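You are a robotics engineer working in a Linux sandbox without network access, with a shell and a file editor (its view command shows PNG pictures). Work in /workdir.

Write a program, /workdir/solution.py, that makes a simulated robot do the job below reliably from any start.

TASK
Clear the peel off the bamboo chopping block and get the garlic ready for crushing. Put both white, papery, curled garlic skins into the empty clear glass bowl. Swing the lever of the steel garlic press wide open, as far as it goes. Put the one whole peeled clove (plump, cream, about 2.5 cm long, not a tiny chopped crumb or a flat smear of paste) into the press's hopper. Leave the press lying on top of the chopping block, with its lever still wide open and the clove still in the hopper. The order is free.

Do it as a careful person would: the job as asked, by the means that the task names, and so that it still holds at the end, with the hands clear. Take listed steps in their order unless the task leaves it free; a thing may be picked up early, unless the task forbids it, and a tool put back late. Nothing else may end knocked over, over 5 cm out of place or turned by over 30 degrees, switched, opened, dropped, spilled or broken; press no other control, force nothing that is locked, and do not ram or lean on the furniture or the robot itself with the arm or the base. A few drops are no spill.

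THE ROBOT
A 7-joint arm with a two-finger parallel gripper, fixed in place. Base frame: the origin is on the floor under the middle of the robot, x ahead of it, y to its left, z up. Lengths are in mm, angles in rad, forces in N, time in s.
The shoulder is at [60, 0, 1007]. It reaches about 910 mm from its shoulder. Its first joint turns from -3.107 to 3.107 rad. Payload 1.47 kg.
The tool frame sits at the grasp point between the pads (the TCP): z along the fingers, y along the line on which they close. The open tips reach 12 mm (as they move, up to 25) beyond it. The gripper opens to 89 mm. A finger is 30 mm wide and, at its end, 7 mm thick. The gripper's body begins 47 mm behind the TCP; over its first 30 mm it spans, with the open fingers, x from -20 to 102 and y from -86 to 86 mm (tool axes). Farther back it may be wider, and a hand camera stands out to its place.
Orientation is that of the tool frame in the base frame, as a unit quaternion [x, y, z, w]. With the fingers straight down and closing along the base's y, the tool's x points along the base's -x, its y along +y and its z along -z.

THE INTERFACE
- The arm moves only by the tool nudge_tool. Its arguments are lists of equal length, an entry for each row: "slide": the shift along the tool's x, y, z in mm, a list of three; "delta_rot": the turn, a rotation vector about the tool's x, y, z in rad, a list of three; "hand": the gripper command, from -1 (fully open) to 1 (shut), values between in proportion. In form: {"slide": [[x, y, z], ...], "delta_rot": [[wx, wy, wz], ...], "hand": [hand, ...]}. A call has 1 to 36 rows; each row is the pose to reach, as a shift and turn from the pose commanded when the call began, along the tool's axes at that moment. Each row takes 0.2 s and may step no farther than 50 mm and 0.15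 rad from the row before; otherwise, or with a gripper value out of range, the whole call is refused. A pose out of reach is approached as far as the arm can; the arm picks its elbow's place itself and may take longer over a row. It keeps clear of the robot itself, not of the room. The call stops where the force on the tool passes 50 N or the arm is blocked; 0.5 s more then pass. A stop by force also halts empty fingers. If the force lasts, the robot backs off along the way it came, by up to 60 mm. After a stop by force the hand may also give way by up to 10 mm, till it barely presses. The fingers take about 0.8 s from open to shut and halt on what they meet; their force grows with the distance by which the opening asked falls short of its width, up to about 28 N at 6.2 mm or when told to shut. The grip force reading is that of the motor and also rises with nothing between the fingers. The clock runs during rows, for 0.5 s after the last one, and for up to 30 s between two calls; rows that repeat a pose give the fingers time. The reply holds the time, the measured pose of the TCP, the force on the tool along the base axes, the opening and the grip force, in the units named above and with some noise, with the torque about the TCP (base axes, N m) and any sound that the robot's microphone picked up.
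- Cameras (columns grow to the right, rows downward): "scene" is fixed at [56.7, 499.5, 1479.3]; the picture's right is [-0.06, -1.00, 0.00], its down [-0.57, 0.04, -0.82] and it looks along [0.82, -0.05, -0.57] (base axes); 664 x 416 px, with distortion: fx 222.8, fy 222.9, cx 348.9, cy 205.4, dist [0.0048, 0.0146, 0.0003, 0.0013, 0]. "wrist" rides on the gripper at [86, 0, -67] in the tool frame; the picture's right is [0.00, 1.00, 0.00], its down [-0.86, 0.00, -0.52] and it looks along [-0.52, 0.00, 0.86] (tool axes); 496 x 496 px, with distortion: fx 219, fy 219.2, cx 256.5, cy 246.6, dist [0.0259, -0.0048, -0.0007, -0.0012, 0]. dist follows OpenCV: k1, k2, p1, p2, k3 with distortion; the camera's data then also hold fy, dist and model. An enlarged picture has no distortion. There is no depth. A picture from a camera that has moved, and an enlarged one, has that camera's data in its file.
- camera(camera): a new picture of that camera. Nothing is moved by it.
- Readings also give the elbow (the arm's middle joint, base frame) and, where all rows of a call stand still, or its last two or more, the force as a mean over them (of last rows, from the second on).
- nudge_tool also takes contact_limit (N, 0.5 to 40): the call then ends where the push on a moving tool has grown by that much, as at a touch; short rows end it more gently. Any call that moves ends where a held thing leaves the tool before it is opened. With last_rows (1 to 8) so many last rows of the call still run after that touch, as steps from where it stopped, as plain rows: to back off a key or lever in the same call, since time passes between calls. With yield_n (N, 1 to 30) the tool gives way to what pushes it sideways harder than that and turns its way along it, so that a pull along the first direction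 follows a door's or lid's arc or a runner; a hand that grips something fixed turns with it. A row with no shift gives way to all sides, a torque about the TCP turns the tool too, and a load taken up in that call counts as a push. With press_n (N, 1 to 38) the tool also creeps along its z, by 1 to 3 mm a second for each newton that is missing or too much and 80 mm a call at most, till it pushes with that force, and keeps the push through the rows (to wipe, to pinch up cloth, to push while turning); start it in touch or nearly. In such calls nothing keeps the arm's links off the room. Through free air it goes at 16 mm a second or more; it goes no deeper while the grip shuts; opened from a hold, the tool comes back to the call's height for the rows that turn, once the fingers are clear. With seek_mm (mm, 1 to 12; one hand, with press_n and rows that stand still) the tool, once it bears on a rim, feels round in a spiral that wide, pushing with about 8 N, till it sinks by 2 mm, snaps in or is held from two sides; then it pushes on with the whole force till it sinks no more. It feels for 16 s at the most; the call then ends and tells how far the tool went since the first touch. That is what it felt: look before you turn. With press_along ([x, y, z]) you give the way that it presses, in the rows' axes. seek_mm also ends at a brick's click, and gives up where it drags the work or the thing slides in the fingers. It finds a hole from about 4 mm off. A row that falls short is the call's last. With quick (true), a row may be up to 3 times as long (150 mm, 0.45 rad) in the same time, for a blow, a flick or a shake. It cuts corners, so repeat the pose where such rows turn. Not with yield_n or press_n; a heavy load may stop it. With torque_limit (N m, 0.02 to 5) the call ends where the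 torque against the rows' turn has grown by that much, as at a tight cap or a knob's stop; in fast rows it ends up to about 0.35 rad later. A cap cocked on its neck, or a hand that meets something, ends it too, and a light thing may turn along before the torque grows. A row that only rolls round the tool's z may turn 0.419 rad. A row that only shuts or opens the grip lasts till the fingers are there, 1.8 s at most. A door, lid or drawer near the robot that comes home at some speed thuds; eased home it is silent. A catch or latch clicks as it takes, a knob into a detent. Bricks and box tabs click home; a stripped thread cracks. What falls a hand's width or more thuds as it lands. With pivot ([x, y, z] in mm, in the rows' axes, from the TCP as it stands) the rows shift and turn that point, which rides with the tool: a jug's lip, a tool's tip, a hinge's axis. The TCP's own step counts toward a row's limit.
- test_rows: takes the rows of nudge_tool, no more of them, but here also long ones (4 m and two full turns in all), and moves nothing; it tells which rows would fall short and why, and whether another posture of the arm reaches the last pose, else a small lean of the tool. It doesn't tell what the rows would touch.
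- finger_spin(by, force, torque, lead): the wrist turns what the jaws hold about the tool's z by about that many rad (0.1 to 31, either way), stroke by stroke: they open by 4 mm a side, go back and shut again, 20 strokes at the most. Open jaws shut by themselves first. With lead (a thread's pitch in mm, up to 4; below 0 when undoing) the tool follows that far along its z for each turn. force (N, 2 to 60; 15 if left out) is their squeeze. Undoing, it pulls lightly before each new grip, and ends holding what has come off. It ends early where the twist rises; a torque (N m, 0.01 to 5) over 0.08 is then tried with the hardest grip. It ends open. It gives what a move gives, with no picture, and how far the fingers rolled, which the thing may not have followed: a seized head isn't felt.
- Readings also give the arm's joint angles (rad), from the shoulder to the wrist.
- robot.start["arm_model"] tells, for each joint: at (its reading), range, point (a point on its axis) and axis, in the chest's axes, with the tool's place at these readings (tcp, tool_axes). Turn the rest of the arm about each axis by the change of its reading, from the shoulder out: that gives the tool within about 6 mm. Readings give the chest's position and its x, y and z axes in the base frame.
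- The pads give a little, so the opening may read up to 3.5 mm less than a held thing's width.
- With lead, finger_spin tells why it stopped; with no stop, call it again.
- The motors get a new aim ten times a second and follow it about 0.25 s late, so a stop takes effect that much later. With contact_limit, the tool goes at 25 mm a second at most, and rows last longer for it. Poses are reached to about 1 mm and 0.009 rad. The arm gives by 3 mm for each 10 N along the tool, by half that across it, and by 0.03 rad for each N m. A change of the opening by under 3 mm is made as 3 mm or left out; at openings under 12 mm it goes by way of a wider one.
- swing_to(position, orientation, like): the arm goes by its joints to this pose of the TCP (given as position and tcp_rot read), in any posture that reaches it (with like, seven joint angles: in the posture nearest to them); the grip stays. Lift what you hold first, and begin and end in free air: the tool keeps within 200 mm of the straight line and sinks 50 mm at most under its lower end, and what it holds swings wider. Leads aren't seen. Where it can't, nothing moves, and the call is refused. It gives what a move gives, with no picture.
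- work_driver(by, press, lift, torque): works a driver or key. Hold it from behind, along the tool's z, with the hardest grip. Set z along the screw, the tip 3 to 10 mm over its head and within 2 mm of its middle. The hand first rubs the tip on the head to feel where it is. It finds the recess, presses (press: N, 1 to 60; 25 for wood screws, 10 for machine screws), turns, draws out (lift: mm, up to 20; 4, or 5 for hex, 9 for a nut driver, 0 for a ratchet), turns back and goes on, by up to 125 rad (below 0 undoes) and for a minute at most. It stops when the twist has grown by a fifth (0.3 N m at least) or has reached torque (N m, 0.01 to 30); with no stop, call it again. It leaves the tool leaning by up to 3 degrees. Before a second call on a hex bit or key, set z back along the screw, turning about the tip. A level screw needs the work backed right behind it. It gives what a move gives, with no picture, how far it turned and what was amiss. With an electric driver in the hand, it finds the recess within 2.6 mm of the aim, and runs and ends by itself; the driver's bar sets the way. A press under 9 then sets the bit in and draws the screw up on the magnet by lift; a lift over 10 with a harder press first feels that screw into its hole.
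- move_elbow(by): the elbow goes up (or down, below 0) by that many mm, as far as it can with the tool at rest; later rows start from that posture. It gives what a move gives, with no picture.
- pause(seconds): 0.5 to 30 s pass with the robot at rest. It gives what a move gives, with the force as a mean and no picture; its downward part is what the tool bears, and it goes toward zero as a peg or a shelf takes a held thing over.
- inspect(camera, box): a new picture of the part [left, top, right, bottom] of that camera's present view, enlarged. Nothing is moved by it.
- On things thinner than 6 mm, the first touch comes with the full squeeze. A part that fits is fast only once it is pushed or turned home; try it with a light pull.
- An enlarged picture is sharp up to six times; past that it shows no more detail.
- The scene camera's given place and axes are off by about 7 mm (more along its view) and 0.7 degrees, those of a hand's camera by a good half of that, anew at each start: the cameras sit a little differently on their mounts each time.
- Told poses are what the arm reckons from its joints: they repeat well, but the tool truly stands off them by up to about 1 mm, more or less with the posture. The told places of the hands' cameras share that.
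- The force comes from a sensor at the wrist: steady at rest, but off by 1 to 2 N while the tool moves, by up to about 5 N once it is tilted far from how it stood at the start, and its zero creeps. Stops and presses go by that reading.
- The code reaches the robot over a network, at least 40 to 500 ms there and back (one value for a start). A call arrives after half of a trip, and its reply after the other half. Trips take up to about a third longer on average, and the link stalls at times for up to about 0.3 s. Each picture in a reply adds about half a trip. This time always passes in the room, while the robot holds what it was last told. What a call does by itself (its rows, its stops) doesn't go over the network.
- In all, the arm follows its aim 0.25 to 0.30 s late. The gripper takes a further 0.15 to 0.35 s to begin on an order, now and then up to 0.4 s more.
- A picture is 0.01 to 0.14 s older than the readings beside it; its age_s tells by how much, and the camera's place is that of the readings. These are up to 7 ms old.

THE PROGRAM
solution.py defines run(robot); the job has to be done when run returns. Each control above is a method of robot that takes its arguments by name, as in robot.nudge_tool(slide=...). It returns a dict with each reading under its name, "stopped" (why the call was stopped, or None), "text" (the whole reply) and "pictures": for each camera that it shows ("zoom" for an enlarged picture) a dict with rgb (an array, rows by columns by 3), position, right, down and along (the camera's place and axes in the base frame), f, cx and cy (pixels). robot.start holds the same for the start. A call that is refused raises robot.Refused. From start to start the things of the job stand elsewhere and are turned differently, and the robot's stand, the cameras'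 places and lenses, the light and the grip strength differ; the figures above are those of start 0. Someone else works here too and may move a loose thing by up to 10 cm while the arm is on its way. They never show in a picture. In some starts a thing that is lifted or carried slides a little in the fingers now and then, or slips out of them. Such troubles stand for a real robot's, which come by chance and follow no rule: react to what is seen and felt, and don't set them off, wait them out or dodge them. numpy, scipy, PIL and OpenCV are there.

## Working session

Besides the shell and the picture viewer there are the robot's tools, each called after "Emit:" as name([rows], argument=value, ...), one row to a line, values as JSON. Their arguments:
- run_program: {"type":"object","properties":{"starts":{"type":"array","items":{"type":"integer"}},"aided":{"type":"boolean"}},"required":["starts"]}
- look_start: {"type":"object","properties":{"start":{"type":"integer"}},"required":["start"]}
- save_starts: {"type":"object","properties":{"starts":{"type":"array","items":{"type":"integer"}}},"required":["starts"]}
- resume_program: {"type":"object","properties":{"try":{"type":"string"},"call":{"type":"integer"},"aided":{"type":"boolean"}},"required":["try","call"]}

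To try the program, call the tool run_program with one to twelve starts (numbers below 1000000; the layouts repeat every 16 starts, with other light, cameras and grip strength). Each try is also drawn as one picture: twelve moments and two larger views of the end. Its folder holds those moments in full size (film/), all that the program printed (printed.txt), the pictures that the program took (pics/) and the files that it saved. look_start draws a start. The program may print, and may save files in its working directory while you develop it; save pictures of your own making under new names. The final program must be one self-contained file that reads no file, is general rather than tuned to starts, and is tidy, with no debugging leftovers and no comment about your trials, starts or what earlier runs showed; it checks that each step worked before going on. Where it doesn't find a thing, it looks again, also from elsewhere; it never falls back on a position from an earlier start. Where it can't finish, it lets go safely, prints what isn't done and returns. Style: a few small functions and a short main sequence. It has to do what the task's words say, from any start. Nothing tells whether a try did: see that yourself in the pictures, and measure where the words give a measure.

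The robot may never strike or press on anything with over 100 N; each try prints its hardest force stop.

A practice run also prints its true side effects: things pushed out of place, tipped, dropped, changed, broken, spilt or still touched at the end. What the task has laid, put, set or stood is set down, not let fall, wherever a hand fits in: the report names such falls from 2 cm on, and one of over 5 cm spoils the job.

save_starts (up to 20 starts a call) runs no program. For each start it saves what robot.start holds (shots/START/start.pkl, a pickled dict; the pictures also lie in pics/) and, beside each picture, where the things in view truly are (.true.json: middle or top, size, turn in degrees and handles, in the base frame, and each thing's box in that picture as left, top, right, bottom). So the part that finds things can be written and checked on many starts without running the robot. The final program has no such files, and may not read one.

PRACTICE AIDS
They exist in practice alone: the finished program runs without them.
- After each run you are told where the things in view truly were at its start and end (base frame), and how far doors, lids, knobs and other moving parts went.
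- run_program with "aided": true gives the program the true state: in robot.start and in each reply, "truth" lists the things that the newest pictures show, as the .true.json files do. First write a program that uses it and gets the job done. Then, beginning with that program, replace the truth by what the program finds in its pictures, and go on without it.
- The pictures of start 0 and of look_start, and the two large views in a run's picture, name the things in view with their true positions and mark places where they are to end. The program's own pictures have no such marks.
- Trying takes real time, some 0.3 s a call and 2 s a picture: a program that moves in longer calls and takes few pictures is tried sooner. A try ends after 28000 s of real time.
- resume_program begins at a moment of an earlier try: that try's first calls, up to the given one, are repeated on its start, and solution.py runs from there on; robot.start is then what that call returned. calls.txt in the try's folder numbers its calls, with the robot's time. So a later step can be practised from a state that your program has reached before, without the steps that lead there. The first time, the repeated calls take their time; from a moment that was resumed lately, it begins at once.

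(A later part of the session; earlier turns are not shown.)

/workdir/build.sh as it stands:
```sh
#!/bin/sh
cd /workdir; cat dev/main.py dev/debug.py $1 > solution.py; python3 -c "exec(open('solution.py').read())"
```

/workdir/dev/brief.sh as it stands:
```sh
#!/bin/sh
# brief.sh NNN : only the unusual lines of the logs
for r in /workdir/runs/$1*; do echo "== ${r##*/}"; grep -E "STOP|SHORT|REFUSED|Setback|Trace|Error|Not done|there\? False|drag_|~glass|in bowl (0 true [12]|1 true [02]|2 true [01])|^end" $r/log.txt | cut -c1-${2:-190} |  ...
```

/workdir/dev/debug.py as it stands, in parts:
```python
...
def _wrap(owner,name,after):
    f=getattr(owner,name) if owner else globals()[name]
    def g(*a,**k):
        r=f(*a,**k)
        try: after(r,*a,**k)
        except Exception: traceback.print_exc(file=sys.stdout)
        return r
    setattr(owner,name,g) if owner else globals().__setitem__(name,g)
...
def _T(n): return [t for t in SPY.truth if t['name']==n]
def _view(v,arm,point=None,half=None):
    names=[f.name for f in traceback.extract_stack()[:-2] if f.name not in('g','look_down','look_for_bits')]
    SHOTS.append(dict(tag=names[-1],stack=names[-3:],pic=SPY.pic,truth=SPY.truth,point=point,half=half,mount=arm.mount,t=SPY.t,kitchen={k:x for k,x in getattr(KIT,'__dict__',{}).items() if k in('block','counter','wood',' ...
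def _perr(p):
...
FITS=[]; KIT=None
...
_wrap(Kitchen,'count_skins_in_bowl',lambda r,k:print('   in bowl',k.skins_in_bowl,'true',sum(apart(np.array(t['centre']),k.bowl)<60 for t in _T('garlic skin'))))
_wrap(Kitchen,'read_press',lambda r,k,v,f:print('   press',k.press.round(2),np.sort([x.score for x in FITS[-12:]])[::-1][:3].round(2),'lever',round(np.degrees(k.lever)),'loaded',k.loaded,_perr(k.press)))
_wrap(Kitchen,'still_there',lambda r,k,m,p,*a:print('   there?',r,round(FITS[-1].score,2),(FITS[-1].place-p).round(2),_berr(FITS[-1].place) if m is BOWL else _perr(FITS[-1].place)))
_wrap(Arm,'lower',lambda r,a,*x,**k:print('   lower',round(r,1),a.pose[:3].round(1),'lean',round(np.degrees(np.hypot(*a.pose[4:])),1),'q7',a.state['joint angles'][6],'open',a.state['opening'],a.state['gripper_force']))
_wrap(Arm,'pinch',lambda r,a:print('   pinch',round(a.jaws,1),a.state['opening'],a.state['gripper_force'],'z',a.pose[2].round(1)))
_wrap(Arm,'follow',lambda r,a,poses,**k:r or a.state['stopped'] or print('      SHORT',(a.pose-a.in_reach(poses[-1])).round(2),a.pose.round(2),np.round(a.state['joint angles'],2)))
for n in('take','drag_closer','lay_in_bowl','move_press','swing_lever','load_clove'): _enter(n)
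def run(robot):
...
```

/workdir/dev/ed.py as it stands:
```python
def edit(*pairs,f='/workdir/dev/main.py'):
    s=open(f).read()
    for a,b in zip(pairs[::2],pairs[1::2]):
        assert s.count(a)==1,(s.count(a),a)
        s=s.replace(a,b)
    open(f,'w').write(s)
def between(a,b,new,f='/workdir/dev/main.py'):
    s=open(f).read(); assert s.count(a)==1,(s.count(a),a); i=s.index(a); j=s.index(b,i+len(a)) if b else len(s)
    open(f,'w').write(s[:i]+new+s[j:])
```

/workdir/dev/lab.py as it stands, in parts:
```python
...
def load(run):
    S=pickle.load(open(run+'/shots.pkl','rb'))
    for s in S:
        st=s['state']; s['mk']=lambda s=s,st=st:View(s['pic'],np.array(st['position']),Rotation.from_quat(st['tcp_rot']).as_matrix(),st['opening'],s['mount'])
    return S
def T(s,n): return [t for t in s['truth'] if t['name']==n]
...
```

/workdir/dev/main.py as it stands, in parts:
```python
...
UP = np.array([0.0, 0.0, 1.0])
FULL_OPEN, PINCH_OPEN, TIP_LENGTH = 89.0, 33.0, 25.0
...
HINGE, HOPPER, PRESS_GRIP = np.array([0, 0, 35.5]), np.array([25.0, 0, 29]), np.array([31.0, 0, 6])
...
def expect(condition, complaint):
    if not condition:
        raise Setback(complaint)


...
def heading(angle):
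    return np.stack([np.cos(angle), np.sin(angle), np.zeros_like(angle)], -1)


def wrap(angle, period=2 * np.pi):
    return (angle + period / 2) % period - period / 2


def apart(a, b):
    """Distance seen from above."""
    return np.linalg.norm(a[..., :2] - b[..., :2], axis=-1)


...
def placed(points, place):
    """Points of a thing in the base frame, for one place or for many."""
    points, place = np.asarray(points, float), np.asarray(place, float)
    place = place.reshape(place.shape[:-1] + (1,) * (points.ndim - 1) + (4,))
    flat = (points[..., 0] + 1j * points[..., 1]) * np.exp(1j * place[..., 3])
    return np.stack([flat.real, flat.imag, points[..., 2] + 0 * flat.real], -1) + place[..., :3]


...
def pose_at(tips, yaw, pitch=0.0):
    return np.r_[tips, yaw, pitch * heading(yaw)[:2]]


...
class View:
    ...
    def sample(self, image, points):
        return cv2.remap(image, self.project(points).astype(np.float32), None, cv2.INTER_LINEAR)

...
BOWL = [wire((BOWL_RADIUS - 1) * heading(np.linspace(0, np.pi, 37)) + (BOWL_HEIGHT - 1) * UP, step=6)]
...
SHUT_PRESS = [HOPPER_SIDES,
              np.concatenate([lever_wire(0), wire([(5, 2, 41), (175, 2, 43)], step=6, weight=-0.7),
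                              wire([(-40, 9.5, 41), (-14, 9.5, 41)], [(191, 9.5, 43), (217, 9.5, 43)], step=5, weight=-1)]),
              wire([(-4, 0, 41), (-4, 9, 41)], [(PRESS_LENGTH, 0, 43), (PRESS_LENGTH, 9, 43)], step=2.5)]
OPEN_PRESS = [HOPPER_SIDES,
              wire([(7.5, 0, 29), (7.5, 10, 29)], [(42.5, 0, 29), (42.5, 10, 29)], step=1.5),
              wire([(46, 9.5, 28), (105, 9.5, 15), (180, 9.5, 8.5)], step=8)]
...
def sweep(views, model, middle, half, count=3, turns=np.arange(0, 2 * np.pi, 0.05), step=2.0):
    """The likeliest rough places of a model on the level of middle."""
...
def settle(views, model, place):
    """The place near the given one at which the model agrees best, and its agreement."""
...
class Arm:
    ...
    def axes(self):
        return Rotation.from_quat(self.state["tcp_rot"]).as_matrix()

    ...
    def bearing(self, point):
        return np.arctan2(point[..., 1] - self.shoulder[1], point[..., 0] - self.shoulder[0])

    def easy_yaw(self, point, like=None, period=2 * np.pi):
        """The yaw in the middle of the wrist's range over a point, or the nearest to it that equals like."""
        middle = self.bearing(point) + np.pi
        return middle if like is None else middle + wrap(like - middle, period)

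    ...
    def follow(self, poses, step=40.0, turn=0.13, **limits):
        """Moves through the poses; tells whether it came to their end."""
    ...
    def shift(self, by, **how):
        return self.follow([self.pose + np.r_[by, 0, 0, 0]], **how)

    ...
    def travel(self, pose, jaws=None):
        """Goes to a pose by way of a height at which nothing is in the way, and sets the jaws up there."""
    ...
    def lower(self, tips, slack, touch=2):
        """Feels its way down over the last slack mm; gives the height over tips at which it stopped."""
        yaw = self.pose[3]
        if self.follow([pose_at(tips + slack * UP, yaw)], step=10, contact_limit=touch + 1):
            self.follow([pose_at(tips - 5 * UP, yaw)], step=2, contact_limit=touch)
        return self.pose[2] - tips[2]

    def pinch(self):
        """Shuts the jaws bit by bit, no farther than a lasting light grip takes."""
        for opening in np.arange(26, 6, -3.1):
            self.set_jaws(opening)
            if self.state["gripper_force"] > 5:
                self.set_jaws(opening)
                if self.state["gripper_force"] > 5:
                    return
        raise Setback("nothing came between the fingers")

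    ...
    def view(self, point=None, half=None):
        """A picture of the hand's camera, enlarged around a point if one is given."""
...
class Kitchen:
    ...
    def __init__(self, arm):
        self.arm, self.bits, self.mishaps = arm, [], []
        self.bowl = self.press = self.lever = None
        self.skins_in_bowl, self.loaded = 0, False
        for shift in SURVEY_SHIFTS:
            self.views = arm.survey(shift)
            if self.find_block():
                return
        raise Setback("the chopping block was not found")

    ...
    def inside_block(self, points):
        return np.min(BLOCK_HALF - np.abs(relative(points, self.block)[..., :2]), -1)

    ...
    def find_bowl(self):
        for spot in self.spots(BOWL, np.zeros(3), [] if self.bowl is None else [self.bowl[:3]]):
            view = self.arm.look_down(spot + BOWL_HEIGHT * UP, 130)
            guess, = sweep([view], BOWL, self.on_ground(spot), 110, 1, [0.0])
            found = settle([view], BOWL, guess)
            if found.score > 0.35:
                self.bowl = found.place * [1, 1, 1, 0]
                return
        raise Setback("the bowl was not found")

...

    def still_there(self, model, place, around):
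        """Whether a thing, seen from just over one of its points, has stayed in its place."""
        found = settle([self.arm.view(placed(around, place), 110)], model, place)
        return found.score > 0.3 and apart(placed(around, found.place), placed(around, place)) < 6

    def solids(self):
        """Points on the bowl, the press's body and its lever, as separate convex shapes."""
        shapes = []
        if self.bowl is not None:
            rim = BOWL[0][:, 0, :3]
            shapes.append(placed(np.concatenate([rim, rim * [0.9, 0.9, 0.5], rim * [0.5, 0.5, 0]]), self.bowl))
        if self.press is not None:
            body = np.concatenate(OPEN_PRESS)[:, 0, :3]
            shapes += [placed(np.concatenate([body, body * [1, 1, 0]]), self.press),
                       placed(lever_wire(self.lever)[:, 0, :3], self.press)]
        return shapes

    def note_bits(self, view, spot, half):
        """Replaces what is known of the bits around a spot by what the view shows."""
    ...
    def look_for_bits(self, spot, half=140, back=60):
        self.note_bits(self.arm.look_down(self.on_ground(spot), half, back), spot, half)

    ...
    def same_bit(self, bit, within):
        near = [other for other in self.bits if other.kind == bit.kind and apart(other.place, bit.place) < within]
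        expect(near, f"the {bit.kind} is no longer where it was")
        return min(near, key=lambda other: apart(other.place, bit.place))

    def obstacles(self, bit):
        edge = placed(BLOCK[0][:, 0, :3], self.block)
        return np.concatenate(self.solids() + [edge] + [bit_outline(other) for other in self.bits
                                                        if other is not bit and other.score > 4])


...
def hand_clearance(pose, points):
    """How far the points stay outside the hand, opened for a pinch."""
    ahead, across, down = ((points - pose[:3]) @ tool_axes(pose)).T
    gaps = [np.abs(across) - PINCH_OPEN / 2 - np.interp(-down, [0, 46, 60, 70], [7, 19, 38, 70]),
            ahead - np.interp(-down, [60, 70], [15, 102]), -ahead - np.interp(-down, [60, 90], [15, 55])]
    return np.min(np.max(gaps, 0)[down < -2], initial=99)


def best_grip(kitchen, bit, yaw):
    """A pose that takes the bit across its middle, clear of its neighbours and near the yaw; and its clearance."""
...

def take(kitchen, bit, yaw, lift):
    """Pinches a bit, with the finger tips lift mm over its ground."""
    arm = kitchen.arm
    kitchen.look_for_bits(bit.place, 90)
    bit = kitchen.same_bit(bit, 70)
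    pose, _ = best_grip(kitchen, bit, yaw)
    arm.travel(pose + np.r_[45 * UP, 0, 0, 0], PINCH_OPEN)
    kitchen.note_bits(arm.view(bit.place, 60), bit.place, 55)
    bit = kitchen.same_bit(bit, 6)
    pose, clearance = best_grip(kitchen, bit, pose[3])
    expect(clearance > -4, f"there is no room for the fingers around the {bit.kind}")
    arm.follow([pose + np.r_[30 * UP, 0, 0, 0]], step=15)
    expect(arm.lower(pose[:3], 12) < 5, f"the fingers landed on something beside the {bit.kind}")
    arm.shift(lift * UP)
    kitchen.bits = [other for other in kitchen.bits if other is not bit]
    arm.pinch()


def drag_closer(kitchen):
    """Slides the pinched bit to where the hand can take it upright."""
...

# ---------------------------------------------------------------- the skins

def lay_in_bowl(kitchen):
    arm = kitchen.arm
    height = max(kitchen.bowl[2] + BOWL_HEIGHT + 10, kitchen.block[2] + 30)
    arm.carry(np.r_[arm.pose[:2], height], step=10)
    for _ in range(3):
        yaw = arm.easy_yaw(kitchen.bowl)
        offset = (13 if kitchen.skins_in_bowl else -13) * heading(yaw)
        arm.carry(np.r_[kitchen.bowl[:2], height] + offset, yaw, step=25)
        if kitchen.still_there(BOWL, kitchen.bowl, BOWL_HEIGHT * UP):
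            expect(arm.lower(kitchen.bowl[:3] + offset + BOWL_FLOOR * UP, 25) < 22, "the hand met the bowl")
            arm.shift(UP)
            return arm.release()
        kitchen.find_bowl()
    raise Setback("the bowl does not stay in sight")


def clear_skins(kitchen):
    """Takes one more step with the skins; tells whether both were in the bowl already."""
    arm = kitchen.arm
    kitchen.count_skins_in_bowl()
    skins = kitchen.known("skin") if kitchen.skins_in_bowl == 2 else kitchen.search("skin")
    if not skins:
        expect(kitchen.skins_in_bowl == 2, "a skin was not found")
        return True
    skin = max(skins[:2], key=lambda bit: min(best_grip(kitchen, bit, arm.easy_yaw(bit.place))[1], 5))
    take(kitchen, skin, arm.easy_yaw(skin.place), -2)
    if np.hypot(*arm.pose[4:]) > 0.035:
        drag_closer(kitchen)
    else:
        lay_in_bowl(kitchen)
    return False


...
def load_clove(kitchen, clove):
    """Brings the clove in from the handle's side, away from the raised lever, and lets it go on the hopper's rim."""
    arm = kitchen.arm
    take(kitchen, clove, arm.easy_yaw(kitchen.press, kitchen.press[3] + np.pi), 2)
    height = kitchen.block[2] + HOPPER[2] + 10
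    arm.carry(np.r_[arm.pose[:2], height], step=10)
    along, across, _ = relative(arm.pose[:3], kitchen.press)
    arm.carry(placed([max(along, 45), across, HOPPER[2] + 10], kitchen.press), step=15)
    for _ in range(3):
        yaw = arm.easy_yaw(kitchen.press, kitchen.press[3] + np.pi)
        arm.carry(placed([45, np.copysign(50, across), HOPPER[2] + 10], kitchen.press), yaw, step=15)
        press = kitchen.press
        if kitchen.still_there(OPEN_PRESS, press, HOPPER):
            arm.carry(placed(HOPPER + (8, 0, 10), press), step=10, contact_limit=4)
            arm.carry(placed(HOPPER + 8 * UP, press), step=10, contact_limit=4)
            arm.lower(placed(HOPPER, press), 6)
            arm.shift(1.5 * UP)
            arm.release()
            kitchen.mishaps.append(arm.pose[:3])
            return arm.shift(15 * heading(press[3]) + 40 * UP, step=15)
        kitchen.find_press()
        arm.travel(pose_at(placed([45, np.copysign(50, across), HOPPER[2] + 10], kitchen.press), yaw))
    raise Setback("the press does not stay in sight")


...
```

Emit:
run_program(starts=[16,17,20,21,22], aided=true)

```text
start 16: the program ran to its end; ended at 422 s after 228 calls; force stops 0; side effects: none; picture: runs/020_start16/film.png
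truly, at the start (base frame, mm): garlic skin middle [738.0, 218.0, 929.0], turned 116.0 degrees; glass scraps bowl middle [709.0, -84.0, 913.0], turned -90.0 degrees; garlic skin middle [574.0, 294.0, 931.0], turned 179.0 degrees; garlic press lever middle [563.0, -265.0, 916.0], turned to -0.0 degrees (shut 0.0, open 140.0); peeled garlic clove middle [618.0, 274.0, 930.0], turned -90.0 degrees; garlic press hopper top [613.0, -237.0, 884.0], turned -151.0 degrees; garlic press middle [558.0, -268.0, 901.0], turned -151.0 degrees; chopping block top top [618.0, 274.0, 923.0], turned -90.0 degrees
truly, at the end (base frame, mm): garlic skin middle [691.0, -85.0, 890.0], turned -20.0 degrees; glass scraps bowl middle [709.0, -84.0, 913.0], turned -90.0 degrees; garlic skin middle [723.0, -85.0, 893.0], turned 179.0 degrees; garlic press lever middle [571.0, 42.0, 1012.0], turned to 140.0 degrees (shut 0.0, open 140.0); peeled garlic clove middle [559.0, 134.0, 933.0], turned 85.0 degrees; garlic press hopper top [565.0, 130.0, 927.0], turned 94.0 degrees; garlic press middle [561.0, 193.0, 944.0], turned 94.0 degrees; chopping block top top [618.0, 274.0, 923.0], turned -90.0 degrees; crumb of garlic middle [502.0, 168.0, 925.0], turned -90.0 degrees; crumb of garlic middle [478.0, 193.0, 925.0], turned -90.0 degrees; garlic paste middle [472.0, 213.0, 925.0]; garlic paste middle [489.0, 251.0, 925.0]; garlic paste middle [460.0, 281.0, 924.0]; crumb of garlic middle [516.0, 298.0, 926.0], turned -90.0 degrees; crumb of garlic middle [504.0, 314.0, 925.0], turned -90.0 degrees; crumb of garlic middle [516.0, 333.0, 927.0], turned -90.0 degrees
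truly, parts that move: garlic press lever turns from 0 (shut) to 140 (open) degrees: -0 at the start, -0 to 140 on the way, 140 at the end; plus key slides from 0 (shut) to 2 (open) mm: -0 at the start, -0 to -0 on the way, -0 at the end; minus key slides from 0 (shut) to 2 (open) mm: -0 at the start, -0 to -0 on the way, -0 at the end; front right zone key slides from 0 (shut) to 2 (open) mm: -0 at the start, -0 to -0 on the way, -0 at the end; hob power key slides from 0 (shut) to 2 (open) mm: -0 at the start, -0 to -0 on the way, -0 at the end; top utensil unit drawer slides from 0 (shut) to 475 (open) mm: 0 at the start, 0 to 0 on the way, 0 at the end; dial turns from 0 (shut) to 355 (open) degrees: 0 at the start, 0 to 0 on the way, 0 at the end; second utensil unit drawer slides from 0 (shut) to 475 (open) mm: 0 at the start, 0 to 0 on the way, 0 at the end
Setback: nothing came between the fingers.
Setback: what was carried slipped out.
Done: both skins in the bowl, the press on the block, the lever wide open, the clove in the hopper.
end 418s, 46 pictures, elbow (1103.2, 218.1) q [1.1 1.1 0.4 2.3 1.3 2.3 2.1] swings 35 133s

start 17: the program ran to its end; ended at 293 s after 145 calls; force stops 0; side effects: none; picture: runs/020_start17/film.png
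truly, at the start (base frame, mm): garlic skin middle [523.0, 136.0, 929.0], turned 40.0 degrees; glass scraps bowl middle [603.0, -27.0, 913.0], turned 114.0 degrees; garlic skin middle [583.0, 365.0, 931.0], turned 172.0 degrees; garlic press lever middle [518.0, -187.0, 916.0], turned to -0.0 degrees (shut 0.0, open 140.0); peeled garlic clove middle [518.0, 324.0, 930.0], turned -90.0 degrees; garlic press hopper top [461.0, -195.0, 885.0], turned 8.0 degrees; garlic press middle [523.0, -187.0, 901.0], turned 8.0 degrees; chopping block top top [518.0, 324.0, 923.0], turned -90.0 degrees; garlic paste middle [360.0, 331.0, 924.0]; garlic paste middle [389.0, 302.0, 925.0]; garlic paste middle [372.0, 263.0, 925.0]; crumb of garlic middle [378.0, 243.0, 925.0], turned -90.0 degrees; crumb of garlic middle [416.0, 348.0, 926.0], turned -90.0 degrees; crumb of garlic middle [404.0, 364.0, 925.0], turned -90.0 degrees; crumb of garlic middle [415.0, 383.0, 927.0], turned -90.0 degrees; bamboo chopping block middle [518.0, 324.0, 901.0], turned -90.0 degrees
truly, at the end (base frame, mm): garlic skin middle [619.0, -39.0, 891.0], turned 53.0 degrees; glass scraps bowl middle [603.0, -27.0, 913.0], turned 114.0 degrees; garlic skin middle [591.0, -27.0, 893.0], turned -176.0 degrees; garlic press lever middle [446.0, 87.0, 1012.0], turned to 140.0 degrees (shut 0.0, open 140.0); peeled garlic clove middle [449.0, 171.0, 936.0], turned -26.0 degrees; garlic press hopper top [448.0, 176.0, 927.0], turned 89.0 degrees; garlic press middle [449.0, 239.0, 944.0], turned 89.0 degrees; chopping block top top [518.0, 324.0, 923.0], turned -90.0 degrees; crumb of garlic middle [402.0, 218.0, 925.0], turned -90.0 degrees; crumb of garlic middle [378.0, 243.0, 925.0], turned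 -90.0 degrees; garlic paste middle [372.0, 263.0, 925.0]; garlic paste middle [389.0, 302.0, 925.0]; garlic paste middle [360.0, 331.0, 924.0]; crumb of garlic middle [416.0, 348.0, 926.0], turned -90.0 degrees; crumb of garlic middle [404.0, 364.0, 925.0], turned -90.0 degrees; crumb of garlic middle [416.0, 383.0, 927.0], turned -90.0 degrees
truly, parts that move: garlic press lever turns from 0 (shut) to 140 (open) degrees: -0 at the start, -0 to 140 on the way, 140 at the end; top utensil unit drawer slides from 0 (shut) to 475 (open) mm: 0 at the start, 0 to 0 on the way, 0 at the end; dial turns from 0 (shut) to 355 (open) degrees: 0 at the start, 0 to 0 on the way, 0 at the end; second utensil unit drawer slides from 0 (shut) to 475 (open) mm: 0 at the start, 0 to 0 on the way, 0 at the end
Setback: the hand met the bowl.
Done: both skins in the bowl, the press on the block, the lever wide open, the clove in the hopper.
end 288s, 31 pictures, elbow (1124.0, 176.1) q [1.3 1.  1.5 2.4 0.6 2.2 2.3] swings 22 92s

start 20: the program ran to its end; ended at 263 s after 147 calls; force stops 0; side effects: none; picture: runs/020_start20/film.png
truly, at the start (base frame, mm): garlic skin middle [576.0, 123.0, 929.0], turned -41.0 degrees; glass scraps bowl middle [536.0, -205.0, 913.0], turned 70.0 degrees; garlic skin middle [427.0, 35.0, 931.0], turned 40.0 degrees; garlic press lever middle [366.0, -301.0, 916.0], turned to -0.0 degrees (shut 0.0, open 140.0); peeled garlic clove middle [468.0, 124.0, 930.0], turned -90.0 degrees; garlic press hopper top [364.0, -243.0, 885.0], turned -89.0 degrees; garlic press middle [366.0, -306.0, 901.0], turned -89.0 degrees; chopping block top top [468.0, 124.0, 923.0], turned -90.0 degrees; crumb of garlic middle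 [352.0, 18.0, 925.0], turned -90.0 degrees; crumb of garlic middle [328.0, 43.0, 925.0], turned -90.0 degrees; garlic paste middle [322.0, 63.0, 925.0]; garlic paste middle [340.0, 101.0, 925.0]; silicone spatula middle [695.0, -320.0, 886.0], turned 91.0 degrees; bamboo chopping block middle [468.0, 124.0, 901.0], turned -90.0 degrees; garlic paste middle [310.0, 131.0, 924.0]; kitchen paper sheet middle [440.0, -530.0, 880.0], its own corners [[329.0, -426.0, 880.0], [341.0, -645.0, 880.0], [550.0, -634.0, 880.0], [539.0, -415.0, 880.0]], 100% lying open
truly, at the end (base frame, mm): garlic skin middle [556.0, -210.0, 891.0], turned 0.0 degrees; glass scraps bowl middle [536.0, -205.0, 913.0], turned 70.0 degrees; garlic skin middle [519.0, -198.0, 893.0], turned -13.0 degrees; garlic press lever middle [302.0, 312.0, 1012.0], turned to 140.0 degrees (shut 0.0, open 140.0); peeled garlic clove middle [386.0, 278.0, 933.0], turned -9.0 degrees; garlic press hopper top [381.0, 274.0, 927.0], turned -26.0 degrees; garlic press middle [438.0, 246.0, 944.0], turned -26.0 degrees; chopping block top top [468.0, 124.0, 923.0], turned -90.0 degrees; garlic paste middle [310.0, 131.0, 924.0]; crumb of garlic middle [354.0, 164.0, 925.0], turned -90.0 degrees; crumb of garlic middle [366.0, 183.0, 927.0], turned -90.0 degrees; crumb of garlic middle [366.0, 148.0, 926.0], turned -90.0 degrees; garlic paste middle [340.0, 101.0, 925.0]; garlic paste middle [322.0, 63.0, 925.0]; crumb of garlic middle [328.0, 43.0, 925.0], turned -90.0 degrees; crumb of garlic middle [352.0, 18.0, 925.0], turned -90.0 degrees
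truly, parts that move: garlic press lever turns from 0 (shut) to 140 (open) degrees: -0 at the start, -0 to 140 on the way, 140 at the end; hob power key slides from 0 (shut) to 2 (open) mm: -0 at the start, -0 to -0 on the way, -0 at the end
Done: both skins in the bowl, the press on the block, the lever wide open, the clove in the hopper.
end 259s, 31 pictures, elbow (1114.8, 337.1) q [1.  1.3 1.  2.5 1.1 2.2 2.3] swings 22 78s

start 21: the program ran to its end; ended at 263 s after 146 calls; force stops 0; side effects: none; picture: runs/020_start21/film.png
truly, at the start (base frame, mm): garlic skin middle [645.0, 269.0, 929.0], turned -99.0 degrees; glass scraps bowl middle [631.0, -16.0, 913.0], turned 39.0 degrees; garlic skin middle [446.0, 177.0, 931.0], turned 131.0 degrees; garlic press lever middle [422.0, -163.0, 916.0], turned to -0.0 degrees (shut 0.0, open 140.0); peeled garlic clove middle [567.0, 324.0, 930.0], turned -90.0 degrees; garlic press hopper top [429.0, -106.0, 885.0], turned -98.0 degrees; garlic press middle [421.0, -168.0, 901.0], turned -98.0 degrees; chopping block top top [567.0, 324.0, 923.0], turned -90.0 degrees; garlic paste middle [422.0, 263.0, 925.0]; crumb of garlic middle [428.0, 243.0, 925.0], turned -90.0 degrees; garlic paste middle [439.0, 302.0, 925.0]; garlic paste middle [410.0, 331.0, 924.0]; crumb of garlic middle [466.0, 348.0, 926.0], turned -90.0 degrees; crumb of garlic middle [454.0, 364.0, 925.0], turned -90.0 degrees; crumb of garlic middle [465.0, 383.0, 927.0], turned -90.0 degrees; bamboo chopping block middle [567.0, 324.0, 901.0], turned -90.0 degrees
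truly, at the end (base frame, mm): garlic skin middle [646.0, -16.0, 891.0], turned -178.0 degrees; glass scraps bowl middle [631.0, -16.0, 913.0], turned 39.0 degrees; garlic skin middle [619.0, -15.0, 893.0], turned -173.0 degrees; garlic press lever middle [406.0, 381.0, 1012.0], turned to 140.0 degrees (shut 0.0, open 140.0); peeled garlic clove middle [473.0, 316.0, 933.0], turned 10.0 degrees; garlic press hopper top [466.0, 317.0, 928.0], turned -46.0 degrees; garlic press middle [510.0, 271.0, 944.0], turned -46.0 degrees; chopping block top top [568.0, 324.0, 923.0], turned -90.0 degrees; crumb of garlic middle [428.0, 243.0, 925.0], turned -90.0 degrees; garlic paste middle [422.0, 263.0, 925.0]; crumb of garlic middle [451.0, 218.0, 925.0], turned -90.0 degrees; garlic paste middle [439.0, 301.0, 925.0]; garlic paste middle [410.0, 331.0, 924.0]; crumb of garlic middle [465.0, 383.0, 927.0], turned -90.0 degrees; bamboo chopping block middle [568.0, 324.0, 901.0], turned -90.0 degrees
truly, parts that move: garlic press lever turns from 0 (shut) to 140 (open) degrees: -0 at the start, -0 to 140 on the way, 140 at the end; top utensil unit drawer slides from 0 (shut) to 475 (open) mm: 0 at the start, 0 to 0 on the way, 0 at the end
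Done: both skins in the bowl, the press on the block, the lever wide open, the clove in the hopper.
end 259s, 31 pictures, elbow (1102.9, 338.9) q [1.3 1.1 0.6 2.5 1.5 2.4 2.1] swings 23 89s

start 22: the program ran to its end; ended at 273 s after 149 calls; force stops 0; side effects: none; picture: runs/020_start22/film.png
truly, at the start (base frame, mm): garlic skin middle [535.0, 64.0, 929.0], turned -13.0 degrees; glass scraps bowl middle [566.0, -281.0, 913.0], turned -179.0 degrees; garlic skin middle [664.0, -18.0, 931.0], turned 52.0 degrees; garlic press lever middle [407.0, -327.0, 916.0], turned to -0.0 degrees (shut 0.0, open 140.0); peeled garlic clove middle [517.0, 174.0, 930.0], turned -90.0 degrees; garlic press hopper top [424.0, -272.0, 885.0], turned -107.0 degrees; garlic press middle [405.0, -333.0, 901.0], turned -107.0 degrees; chopping block top top [517.0, 174.0, 923.0], turned -90.0 degrees; garlic paste middle [372.0, 113.0, 925.0]; crumb of garlic middle [378.0, 93.0, 925.0], turned -90.0 degrees; garlic paste middle [389.0, 152.0, 925.0]; garlic paste middle [360.0, 181.0, 924.0]; crumb of garlic middle [416.0, 198.0, 926.0], turned -90.0 degrees; crumb of garlic middle [404.0, 214.0, 925.0], turned -90.0 degrees; crumb of garlic middle [415.0, 233.0, 927.0], turned -90.0 degrees; bamboo chopping block middle [517.0, 174.0, 901.0], turned -90.0 degrees
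truly, at the end (base frame, mm): garlic skin middle [551.0, -274.0, 891.0], turned -11.0 degrees; glass scraps bowl middle [566.0, -281.0, 913.0], turned -179.0 degrees; garlic skin middle [584.0, -289.0, 893.0], turned -40.0 degrees; garlic press lever middle [615.0, -15.0, 1012.0], turned to 140.0 degrees (shut 0.0, open 140.0); peeled garlic clove middle [607.0, 70.0, 933.0], turned -98.0 degrees; garlic press hopper top [608.0, 73.0, 927.0], turned 95.0 degrees; garlic press middle [602.0, 136.0, 944.0], turned 95.0 degrees; chopping block top top [518.0, 174.0, 923.0], turned -90.0 degrees; crumb of garlic middle [402.0, 68.0, 925.0], turned -90.0 degrees; crumb of garlic middle [378.0, 93.0, 925.0], turned -90.0 degrees; garlic paste middle [372.0, 113.0, 925.0]; garlic paste middle [389.0, 152.0, 925.0]; crumb of garlic middle [416.0, 198.0, 926.0], turned -90.0 degrees; bamboo chopping block middle [518.0, 174.0, 901.0], turned -90.0 degrees; crumb of garlic middle [404.0, 214.0, 925.0], turned -90.0 degrees; garlic paste middle [360.0, 181.0, 924.0]
truly, parts that move: garlic press lever turns from 0 (shut) to 140 (open) degrees: -0 at the start, -0 to 140 on the way, 140 at the end; dial turns from 0 (shut) to 355 (open) degrees: 0 at the start, 0 to 0 on the way, 0 at the end; second utensil unit drawer slides from 0 (shut) to 475 (open) mm: 0 at the start, 0 to 0 on the way, 0 at the end
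Done: both skins in the bowl, the press on the block, the lever wide open, the clove in the hopper.
end 269s, 32 pictures, elbow (1101.1, 286.9) q [1.4 1.1 0.4 2.4 1.3 2.2 2.1] swings 22 84s
```

```bash
cd /workdir; dev/brief.sh 020
```

```text
== 020_start16
Setback: nothing came between the fingers.
[174s #101] drag_closer
Setback: what was carried slipped out.
      STOP row 3: the held thing left the tool; the commande [694. 179. 968.] 12.0 3.7
end 418s, 46 pictures, elbow (1103.2, 218.1) q [1.1 1.1 0.4 2.3 1.3 2.3 2.1] swings 35 133s
== 020_start17
      STOP row 5: the held thing left the tool; the commande [615. -28. 942.] 16.6 0.1
Setback: the hand met the bowl.
      REFUSED swing_to it found no way there; nothing moved
end 288s, 31 pictures, elbow (1124.0, 176.1) q [1.3 1.  1.5 2.4 0.6 2.2 2.3] swings 22 92s
== 020_start20
      STOP row 3: the held thing left the tool; the commande [577. 122. 948.] 20.5 2.3
      REFUSED swing_to it found no way there; nothing moved
end 259s, 31 pictures, elbow (1114.8, 337.1) q [1.  1.3 1.  2.5 1.1 2.2 2.3] swings 22 78s
== 020_start21
end 259s, 31 pictures, elbow (1102.9, 338.9) q [1.3 1.1 0.6 2.5 1.5 2.4 2.1] swings 23 89s
== 020_start22
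      REFUSED swing_to it found no way there; nothing moved
      REFUSED swing_to it found no way there; nothing moved
end 269s, 32 pictures, elbow (1101.1, 286.9) q [1.4 1.1 0.4 2.4 1.3 2.2 2.1] swings 22 84s
```

```bash
cd /workdir; sed -n '/take/,/move_press/p' runs/020_start16/log.txt | grep -v -E "bit clove|  bowl|in bowl" | cut -c1-135 | head -50; echo; grep -B7 -A7 "STOP" runs/020_start17/log.txt | grep -v "bit " | cut -c1-150; echo;  grep -B4 -A6 "STOP" runs/020_start20/log.txt | grep -v "bit "| cut -c1-150; grep -h -B1 -A1 REFUSED runs/020*/log.txt | cut -c1-70
```

```text
[51s #28] take
   bit skin [738. 217. 923.] [30.14 19.13 -0.24 -0.14] sc 23.0 mf 1.1  skin [-0.5 -1.1] -12
   bit skin [738. 219. 923.] [32.2  18.43 -0.24 -0.14] sc 23.8 mf 1.0  skin [-0.5  0.6] -15
   lower 1.3 [737.8 218.5 924.8] lean 4.8 q7 -1.442 open 32.9 0.2
Setback: nothing came between the fingers.
      ~garlic skin now (735.0, 190.0, 928.0) [(38.0, 123)]
[89s #51] take
   bit skin [573. 293. 923.] [34.6  15.11 -0.21 -0.1 ] sc 14.7 mf 2.5  skin [-1.2 -1. ] -5
   bit skin [574. 293. 923.] [31.93 14.46 -0.2  -0.09] sc 15.5 mf 3.6  skin [ 0.2 -1.2] -5
   lower -0.4 [574.  293.3 923.1] lean 0.2 q7 0.628 open 33.1 0.0
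   pinch 10.5 15.2 15.3 z 923.3
[119s #69] lay_in_bowl
      ~garlic skin now (723.0, -85.0, 964.0) [(-180.0, 0)]
   there? True 0.73 [-1.5  -1.25  0.   -0.09] [-0.5 -1.8]
   lower -0.1 [722.8 -86.8 885.4] lean 0.3 q7 -0.04 open 15.2 15.2
      ~garlic skin now (723.0, -86.0, 893.0) [(-180.0, 0)]
   bit skin [736. 192. 923.] [33.26 18.99 -0.19 -0.11] sc 17.8 mf 1.7  skin [1.1 1.9] 19
[146s #84] take
   bit skin [736. 192. 923.] [33.29 18.28 -0.18 -0.11] sc 21.6 mf 1.9  skin [1.2 1.8] 19
   bit skin [736. 191. 923.] [31.57 16.46 -0.17 -0.11] sc 20.4 mf 3.7  skin [0.8 1.5] 28
   lower 0.3 [735.  191.4 923.8] lean 2.5 q7 -0.852 open 33.1 0.2
   pinch 10.5 12.4 9.1 z 923.8
[174s #101] drag_closer
      ~garlic skin now (691.0, 177.0, 928.0) [(45.0, 123)]
   bit skin [692. 179. 923.] [32.29 18.45 -0.19 -0.11] sc 19.6 mf 1.7  skin [0.7 2. ] 17
[190s #111] take
   bit skin [692. 179. 923.] [32.84 18.3  -0.19 -0.11] sc 19.6 mf 1.7  skin [0.8 1.7] 17
   bit skin [692. 178. 923.] [30.8  15.83 -0.16 -0.1 ] sc 17.9 mf 5.2  skin [0.6 1.1] 27
   lower -0.4 [691.6 178.5 923.1] lean 0.0 q7 -0.979 open 33.6 0.2
   pinch 16.7 16.1 6.9 z 923.5
[217s #126] lay_in_bowl
Setback: what was carried slipped out.
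   bit skin [694. 179. 923.] [32.91 18.58 -0.19 -0.12] sc 15.9 mf 1.3  skin [0.6 2.3] 17
[233s #136] take
   bit skin [694. 179. 923.] [32.5  18.64 -0.18 -0.11] sc 20.2 mf 1.8  skin [0.5 2.3] 17
   bit skin [693. 179. 923.] [31.21 16.49 -0.15 -0.1 ] sc 19.3 mf 6.1  skin [0.5 1.7] 28
   lower -0.3 [693.8 178.5 923.2] lean 0.4 q7 -1.168 open 31.5 0.2
   pinch 13.6 14.7 6.3 z 924.2
[261s #152] lay_in_bowl
      STOP row 3: the held thing left the tool; the commande [694. 179. 968.] 12.0 3.7
      ~garlic skin now (694.0, -82.0, 958.0) [(-7.0, 89)]
   there? True 0.7 [ 1.   -0.75  0.   -0.03] [ 1.5 -0.8]
   lower 4.3 [696.8 -82.1 889.8] lean 0.1 q7 -0.072 open 12.4 3.8
      ~garlic skin now (691.0, -85.0, 890.0) [(-20.0, 123)]
   press [ 635.53 -225.26  880.49    3.65] [0.87 0.87 0.7 ] lever 0 loaded False err [-0.3  0.5] 0.0deg true lever -0.0 tilt 0
[293s #168] move_press [567.9  102.96 923.49   1.65]
[362s #196] take
   lower -0.5 [618.6 275.8 923. ] lean 0.2 q7 -1.098 open 33.1 0.2
   pinch 13.6 17.2 9.1 z 924.9
      ~peeled garlic clove now (613.0, 152.0, 968.0) [(-86.0, 0)]

   lower -1.4 [524.4 137.5 922.7] lean 0.2 q7 -0.136 open 32.6 0.1
   pinch 16.7 19.8 11.1 z 923.4
[82s #43] lay_in_bowl
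      ~garlic skin now (611.0, -29.0, 962.0) [(20.0, 3)]
   there? True 0.76 [ 1.5  -0.25  0.    0.02] [ 1.  -0.2]
      STOP row 5: the held thing left the tool; the commande [615. -28. 942.] 16.6 0.1
   lower 30.7 [614.8 -27.7 916.8] lean 0.1 q7 -0.038 open 16.6 0.1
Setback: the hand met the bowl.
      ~garlic skin now (616.0, -38.0, 891.0) [(44.0, 0)]
   bowl [602. -27. 881.] 0.87 [-0.5 -0.2]
   in bowl 1 true 1
[98s #53] take

[45s #28] take
   lower -0.7 [577.9 122.5 922.8] lean 0.1 q7 1.229 open 33.2 0.1
      STOP row 3: the held thing left the tool; the commande [577. 122. 948.] 20.5 2.3
   pinch 16.7 20.0 6.7 z 923.5
[69s #43] lay_in_bowl
      ~garlic skin now (546.0, -209.0, 963.0) [(-6.0, 2)]
   there? True 0.72 [-1.5 -1.5  0.   0. ] [-1.  0.]
   lower -0.2 [ 548.5 -209.   885.3] lean 0.0 q7 -0.058 open 20.0 7.6
      ~garlic skin now (547.0, -209.0, 891.0) [(-5.0, 0)]
   in bowl 2 true 2
      REFUSED swing_to it found no way there; nothing moved
   press [ 435.98 -198.53  881.11    0.14] [0.87 0.87 0.75] lever 0 lo
--
   in bowl 2 true 2
      REFUSED swing_to it found no way there; nothing moved
   press [ 364.01 -217.74  880.53    4.74] [0.87 0.86 0.72] lever 0 lo
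--
   in bowl 2 true 2
      REFUSED swing_to it found no way there; nothing moved
      REFUSED swing_to it found no way there; nothing moved
   press [ 430.3  -247.24  881.08    4.43] [0.58 0.55 0.38] lever 0 lo
```

```bash
cd /workdir; python3 - <<'E'
exec(open('/workdir/dev/ed.py').read())
between('def take(kitchen, bit, yaw, lift):','# ---------------------------------------------------------------- the skins','''def straddle(kitchen, bit, yaw):
    """Sets the finger tips on the ground on both sides of a bit."""
    arm = kitchen.arm
    kitchen.look_for_bits(bit.place, 90)
    bit = kitchen.same_bit(bit, 70)
    pose, _ = best_grip(kitchen, bit, yaw)
    arm.travel(pose + np.r_[45 * UP, 0, 0, 0], PINCH_OPEN)
    kitchen.note_bits(arm.view(bit.place, 60), bit.place, 55)
    bit = kitchen.same_bit(bit, 6)
    pose, clearance = best_grip(kitchen, bit, pose[3])
    expect(clearance > -4, f"there is no room for the fingers around the {bit.kind}")
    arm.follow([pose + np.r_[30 * UP, 0, 0, 0]], step=15)
    expect(arm.lower(pose[:3], 12) < 5, f"the fingers landed on something beside the {bit.kind}")
    kitchen.bits = [other for other in kitchen.bits if other is not bit]


def rake_closer(kitchen):
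    """Draws the straddled bit in with the outer finger, to where the hand can take it upright."""
    arm, points = kitchen.arm, kitchen.obstacles(None)
    inward = arm.bearing(arm.pose) + np.pi
    inward += wrap(arm.pose[3] + np.pi / 2 - inward, np.pi)
    ends = [pose_at(arm.pose[:3] + 55 * heading(inward + side), arm.pose[3]) for side in (0, -0.3, 0.3, -0.6, 0.6)]
    arm.follow([max(ends, key=lambda end: min(hand_clearance(end, points), kitchen.inside_block(end[:3]) - 15, 5))],
               step=4, contact_limit=10)
    arm.shift(3 * heading(inward + np.pi))
    kitchen.look_for_bits(arm.pose, 90)


''')
edit('''    take(kitchen, skin, arm.easy_yaw(skin.place), -2)
    if np.hypot(*arm.pose[4:]) > 0.035:
        drag_closer(kitchen)
    else:
        lay_in_bowl(kitchen)
''','''    straddle(kitchen, skin, arm.easy_yaw(skin.place))
    if abs(arm.axes[2, 1]) > 0.03:
        rake_closer(kitchen)
    else:
        arm.pinch(-2)
        lay_in_bowl(kitchen)
''',
'''    take(kitchen, clove, arm.easy_yaw(kitchen.press, kitchen.press[3] + np.pi), 2)
''','''    straddle(kitchen, clove, arm.easy_yaw(kitchen.press, kitchen.press[3] + np.pi))
    arm.pinch(2)
''',
'''    def pinch(self):
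        """Shuts the jaws bit by bit, no farther than a lasting light grip takes."""
''','''    def pinch(self, lift):
        """Rises by lift (below 0: bears down) and shuts the jaws bit by bit, no farther than a light grip takes."""
        self.shift(lift * UP)
''',
'"the hand met the bowl"','"the skin did not get down to the bowl\'s floor"')
edit("'take','drag_closer'","'straddle','rake_closer'","_wrap(Arm,'pinch',lambda r,a:","_wrap(Arm,'pinch',lambda r,a,l:",
"np.sort([x.score for x in FITS[-12:]])[::-1][:3].round(2)","round(f.score,2),round(max([x.score for x in FITS[SPY.nf:] if x.model is not f.model or apart(x.place,f.place)>10]+[0]),2)",
"def _view(v,arm,point=None,half=None):\n","def _view(v,arm,point=None,half=None):\n    if half==180: SPY.nf=len(FITS)\n",f='/workdir/dev/debug.py')
E
sed -i 's/drag_/rake_/' dev/brief.sh; ./build.sh
cat > tmp/t.py <<'E'
exec(open('dev/lab.py').read()); rng=np.random.default_rng(0); R={}
for r in sorted(glob.glob('runs/020*'))+sorted(glob.glob('runs/019*')):
    for s in load(r):
        k=s['kitchen']
        if s['tag']=='still_there':
            w=s['stack'][-2]; v=s['mk'](); M,P,ar={'lay_in_bowl':(BOWL,k['bowl'],65*UP),'move_press':(SHUT_PRESS,k['press'],HOPPER),'swing_lever':(SHUT_PRESS,k['press'],np.array([125,0,40])),'load_clove':(OPEN_PRESS,k['press'],HOPPER)}[w]
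            f=settle([v],M,P); R.setdefault(w+' true',[]).append([f.score,apart(placed(ar,f.place),placed(ar,P))])
            for i in range(40):
                d=np.r_[(heading(P[3]+np.pi*(i%2)) if i<12 else heading(rng.uniform(0,6.3)))*rng.uniform(12,100 if i%3 else 30),0 if i<25 else rng.normal()*0.2]
                f=settle([v],M,P+d); dd=apart(placed(ar,f.place),placed(ar,P+d))
                if apart(placed(ar,P),placed(ar,P+d))>10: R.setdefault(w+' moved',[]).append([f.score*(dd<6),dd])
        if s['tag'] in('scan_block','find_press') and not (s['tag']=='find_press' and k['bowl'] is not None and apart(k['bowl'],s['point'])<200):
            v=s['mk'](); f=settle([v],BOWL,sweep([v],BOWL,np.r_[s['point'][:2],k['counter']],200,1,[0.])[0])
            b=T(s,'glass scraps bowl')
            if not b or apart(f.place,np.array(b[0]['centre']))>15: R.setdefault('nobowl',[]).append([f.score,0])
        if s['tag']=='find_bowl' and s['t']<100 and apart(k['press'] if k['press'] is not None else np.zeros(2),s['point'])>200:
            v=s['mk'](); R.setdefault('nopress',[]).append([max(settle([v],M,g).score for M in(SHUT_PRESS,OPEN_PRESS) for g in sweep([v],M,np.r_[s['point'][:2],k['counter']],150)),0])
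for k in sorted(R): a=np.array(R[k]); print(k,len(a),'score',np.percentile(a[:,0],[0,10,50,90,98,100]),'shift max',a[:,1].max().round(1))
E
python3 tmp/t.py
```

```text
lay_in_bowl moved 640 score [0.   0.   0.   0.05 0.21 0.38] shift max 14.1
lay_in_bowl true 16 score [0.67 0.69 0.73 0.76 0.78 0.79] shift max 2.5
load_clove moved 319 score [0.   0.   0.   0.29 0.39 0.5 ] shift max 13.8
load_clove true 8 score [0.65 0.68 0.72 0.77 0.79 0.79] shift max 2.8
move_press moved 319 score [0.   0.   0.   0.14 0.22 0.33] shift max 15.4
move_press true 8 score [0.4  0.4  0.45 0.54 0.56 0.56] shift max 3.9
nobowl 57 score [0.08 0.09 0.18 0.63 0.69 0.72] shift max 0.0
nopress 17 score [0.15 0.22 0.28 0.38 0.38 0.39] shift max 0.0
swing_lever moved 314 score [0.   0.   0.   0.15 0.23 0.4 ] shift max 20.8
swing_lever true 8 score [0.35 0.38 0.54 0.6  0.67 0.68] shift max 2.8
```

```bash
cd /workdir; cat > tmp/t.py <<'E'
exec(open('dev/lab.py').read()); R={}
for r in sorted(glob.glob('runs/020*'))+sorted(glob.glob('runs/019*')):
    for s in load(r):
        k=s['kitchen']
        if s['tag'] in('scan_block','find_bowl'):
            v=s['mk'](); f=settle([v],BOWL,sweep([v],BOWL,np.r_[s['point'][:2],k['counter']],200,1,[0.])[0]); b=T(s,'glass scraps bowl')
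            if f.score>0.35:
                L=[]
                for rad in ((20,30,40,50),(68,69,70),(80,88,96)):
                    P=placed(np.array(rad)[:,None,None]*heading(np.arange(0,6.28,0.1))+64*UP,f.place); L.append(np.median(v.sample(v.tones,P)[...,0][v.sample(v.free,P)>0]))
                R.setdefault(bool(b and apart(f.place,np.array(b[0]['centre']))<15),[]).append([f.score,L[0]-L[2],L[1]-L[0]])
for k in R: a=np.array(R[k]); print(k,len(a),a.min(0),np.median(a,0),a.max(0))
E
python3 tmp/t.py
```

```text
False 14 [ 0.38 -1.27 -1.27] [ 0.63  0.73 -1.13] [0.72 0.77 0.67]
True 30 [ 0.85 -0.13 -0.79] [ 0.87 -0.05 -0.67] [ 0.88 -0.03 -0.52]
```

```bash
cd /workdir; python3 - <<'E'
exec(open('/workdir/dev/ed.py').read())
edit('''            if found.score > 0.35:
                self.bowl''','''            within, around = (np.median(view.sample(view.tones, placed(BOWL[0][..., :3] * (size, size, 1), found.place))[..., 0])
                              for size in (0.65, 1.25))
            if found.score > 0.55 and abs(within - around) < 0.4:
                self.bowl''',
'self.arm, self.bits, self.mishaps = arm, [], []','self.arm, self.bits, self.mishaps, self.doubted = arm, [], [], []')
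between('    def still_there(','    def solids(','''    def still_there(self, model, place, around):
        """Whether a thing, seen from just over one of its points, is in its place; one found there anew is."""
        if any(apart(place, earlier) < 3 for earlier in self.doubted):
            return True
        found = settle([self.arm.view(placed(around, place), 110)], model, place)
        there = found.score > (0.35 if model is SHUT_PRESS else 0.55) and apart(placed(around, found.place), placed(around, place)) < 6
        self.doubted = [] if there else [place]
        return there

''')
E
./build.sh
```

```text
(no output)
```

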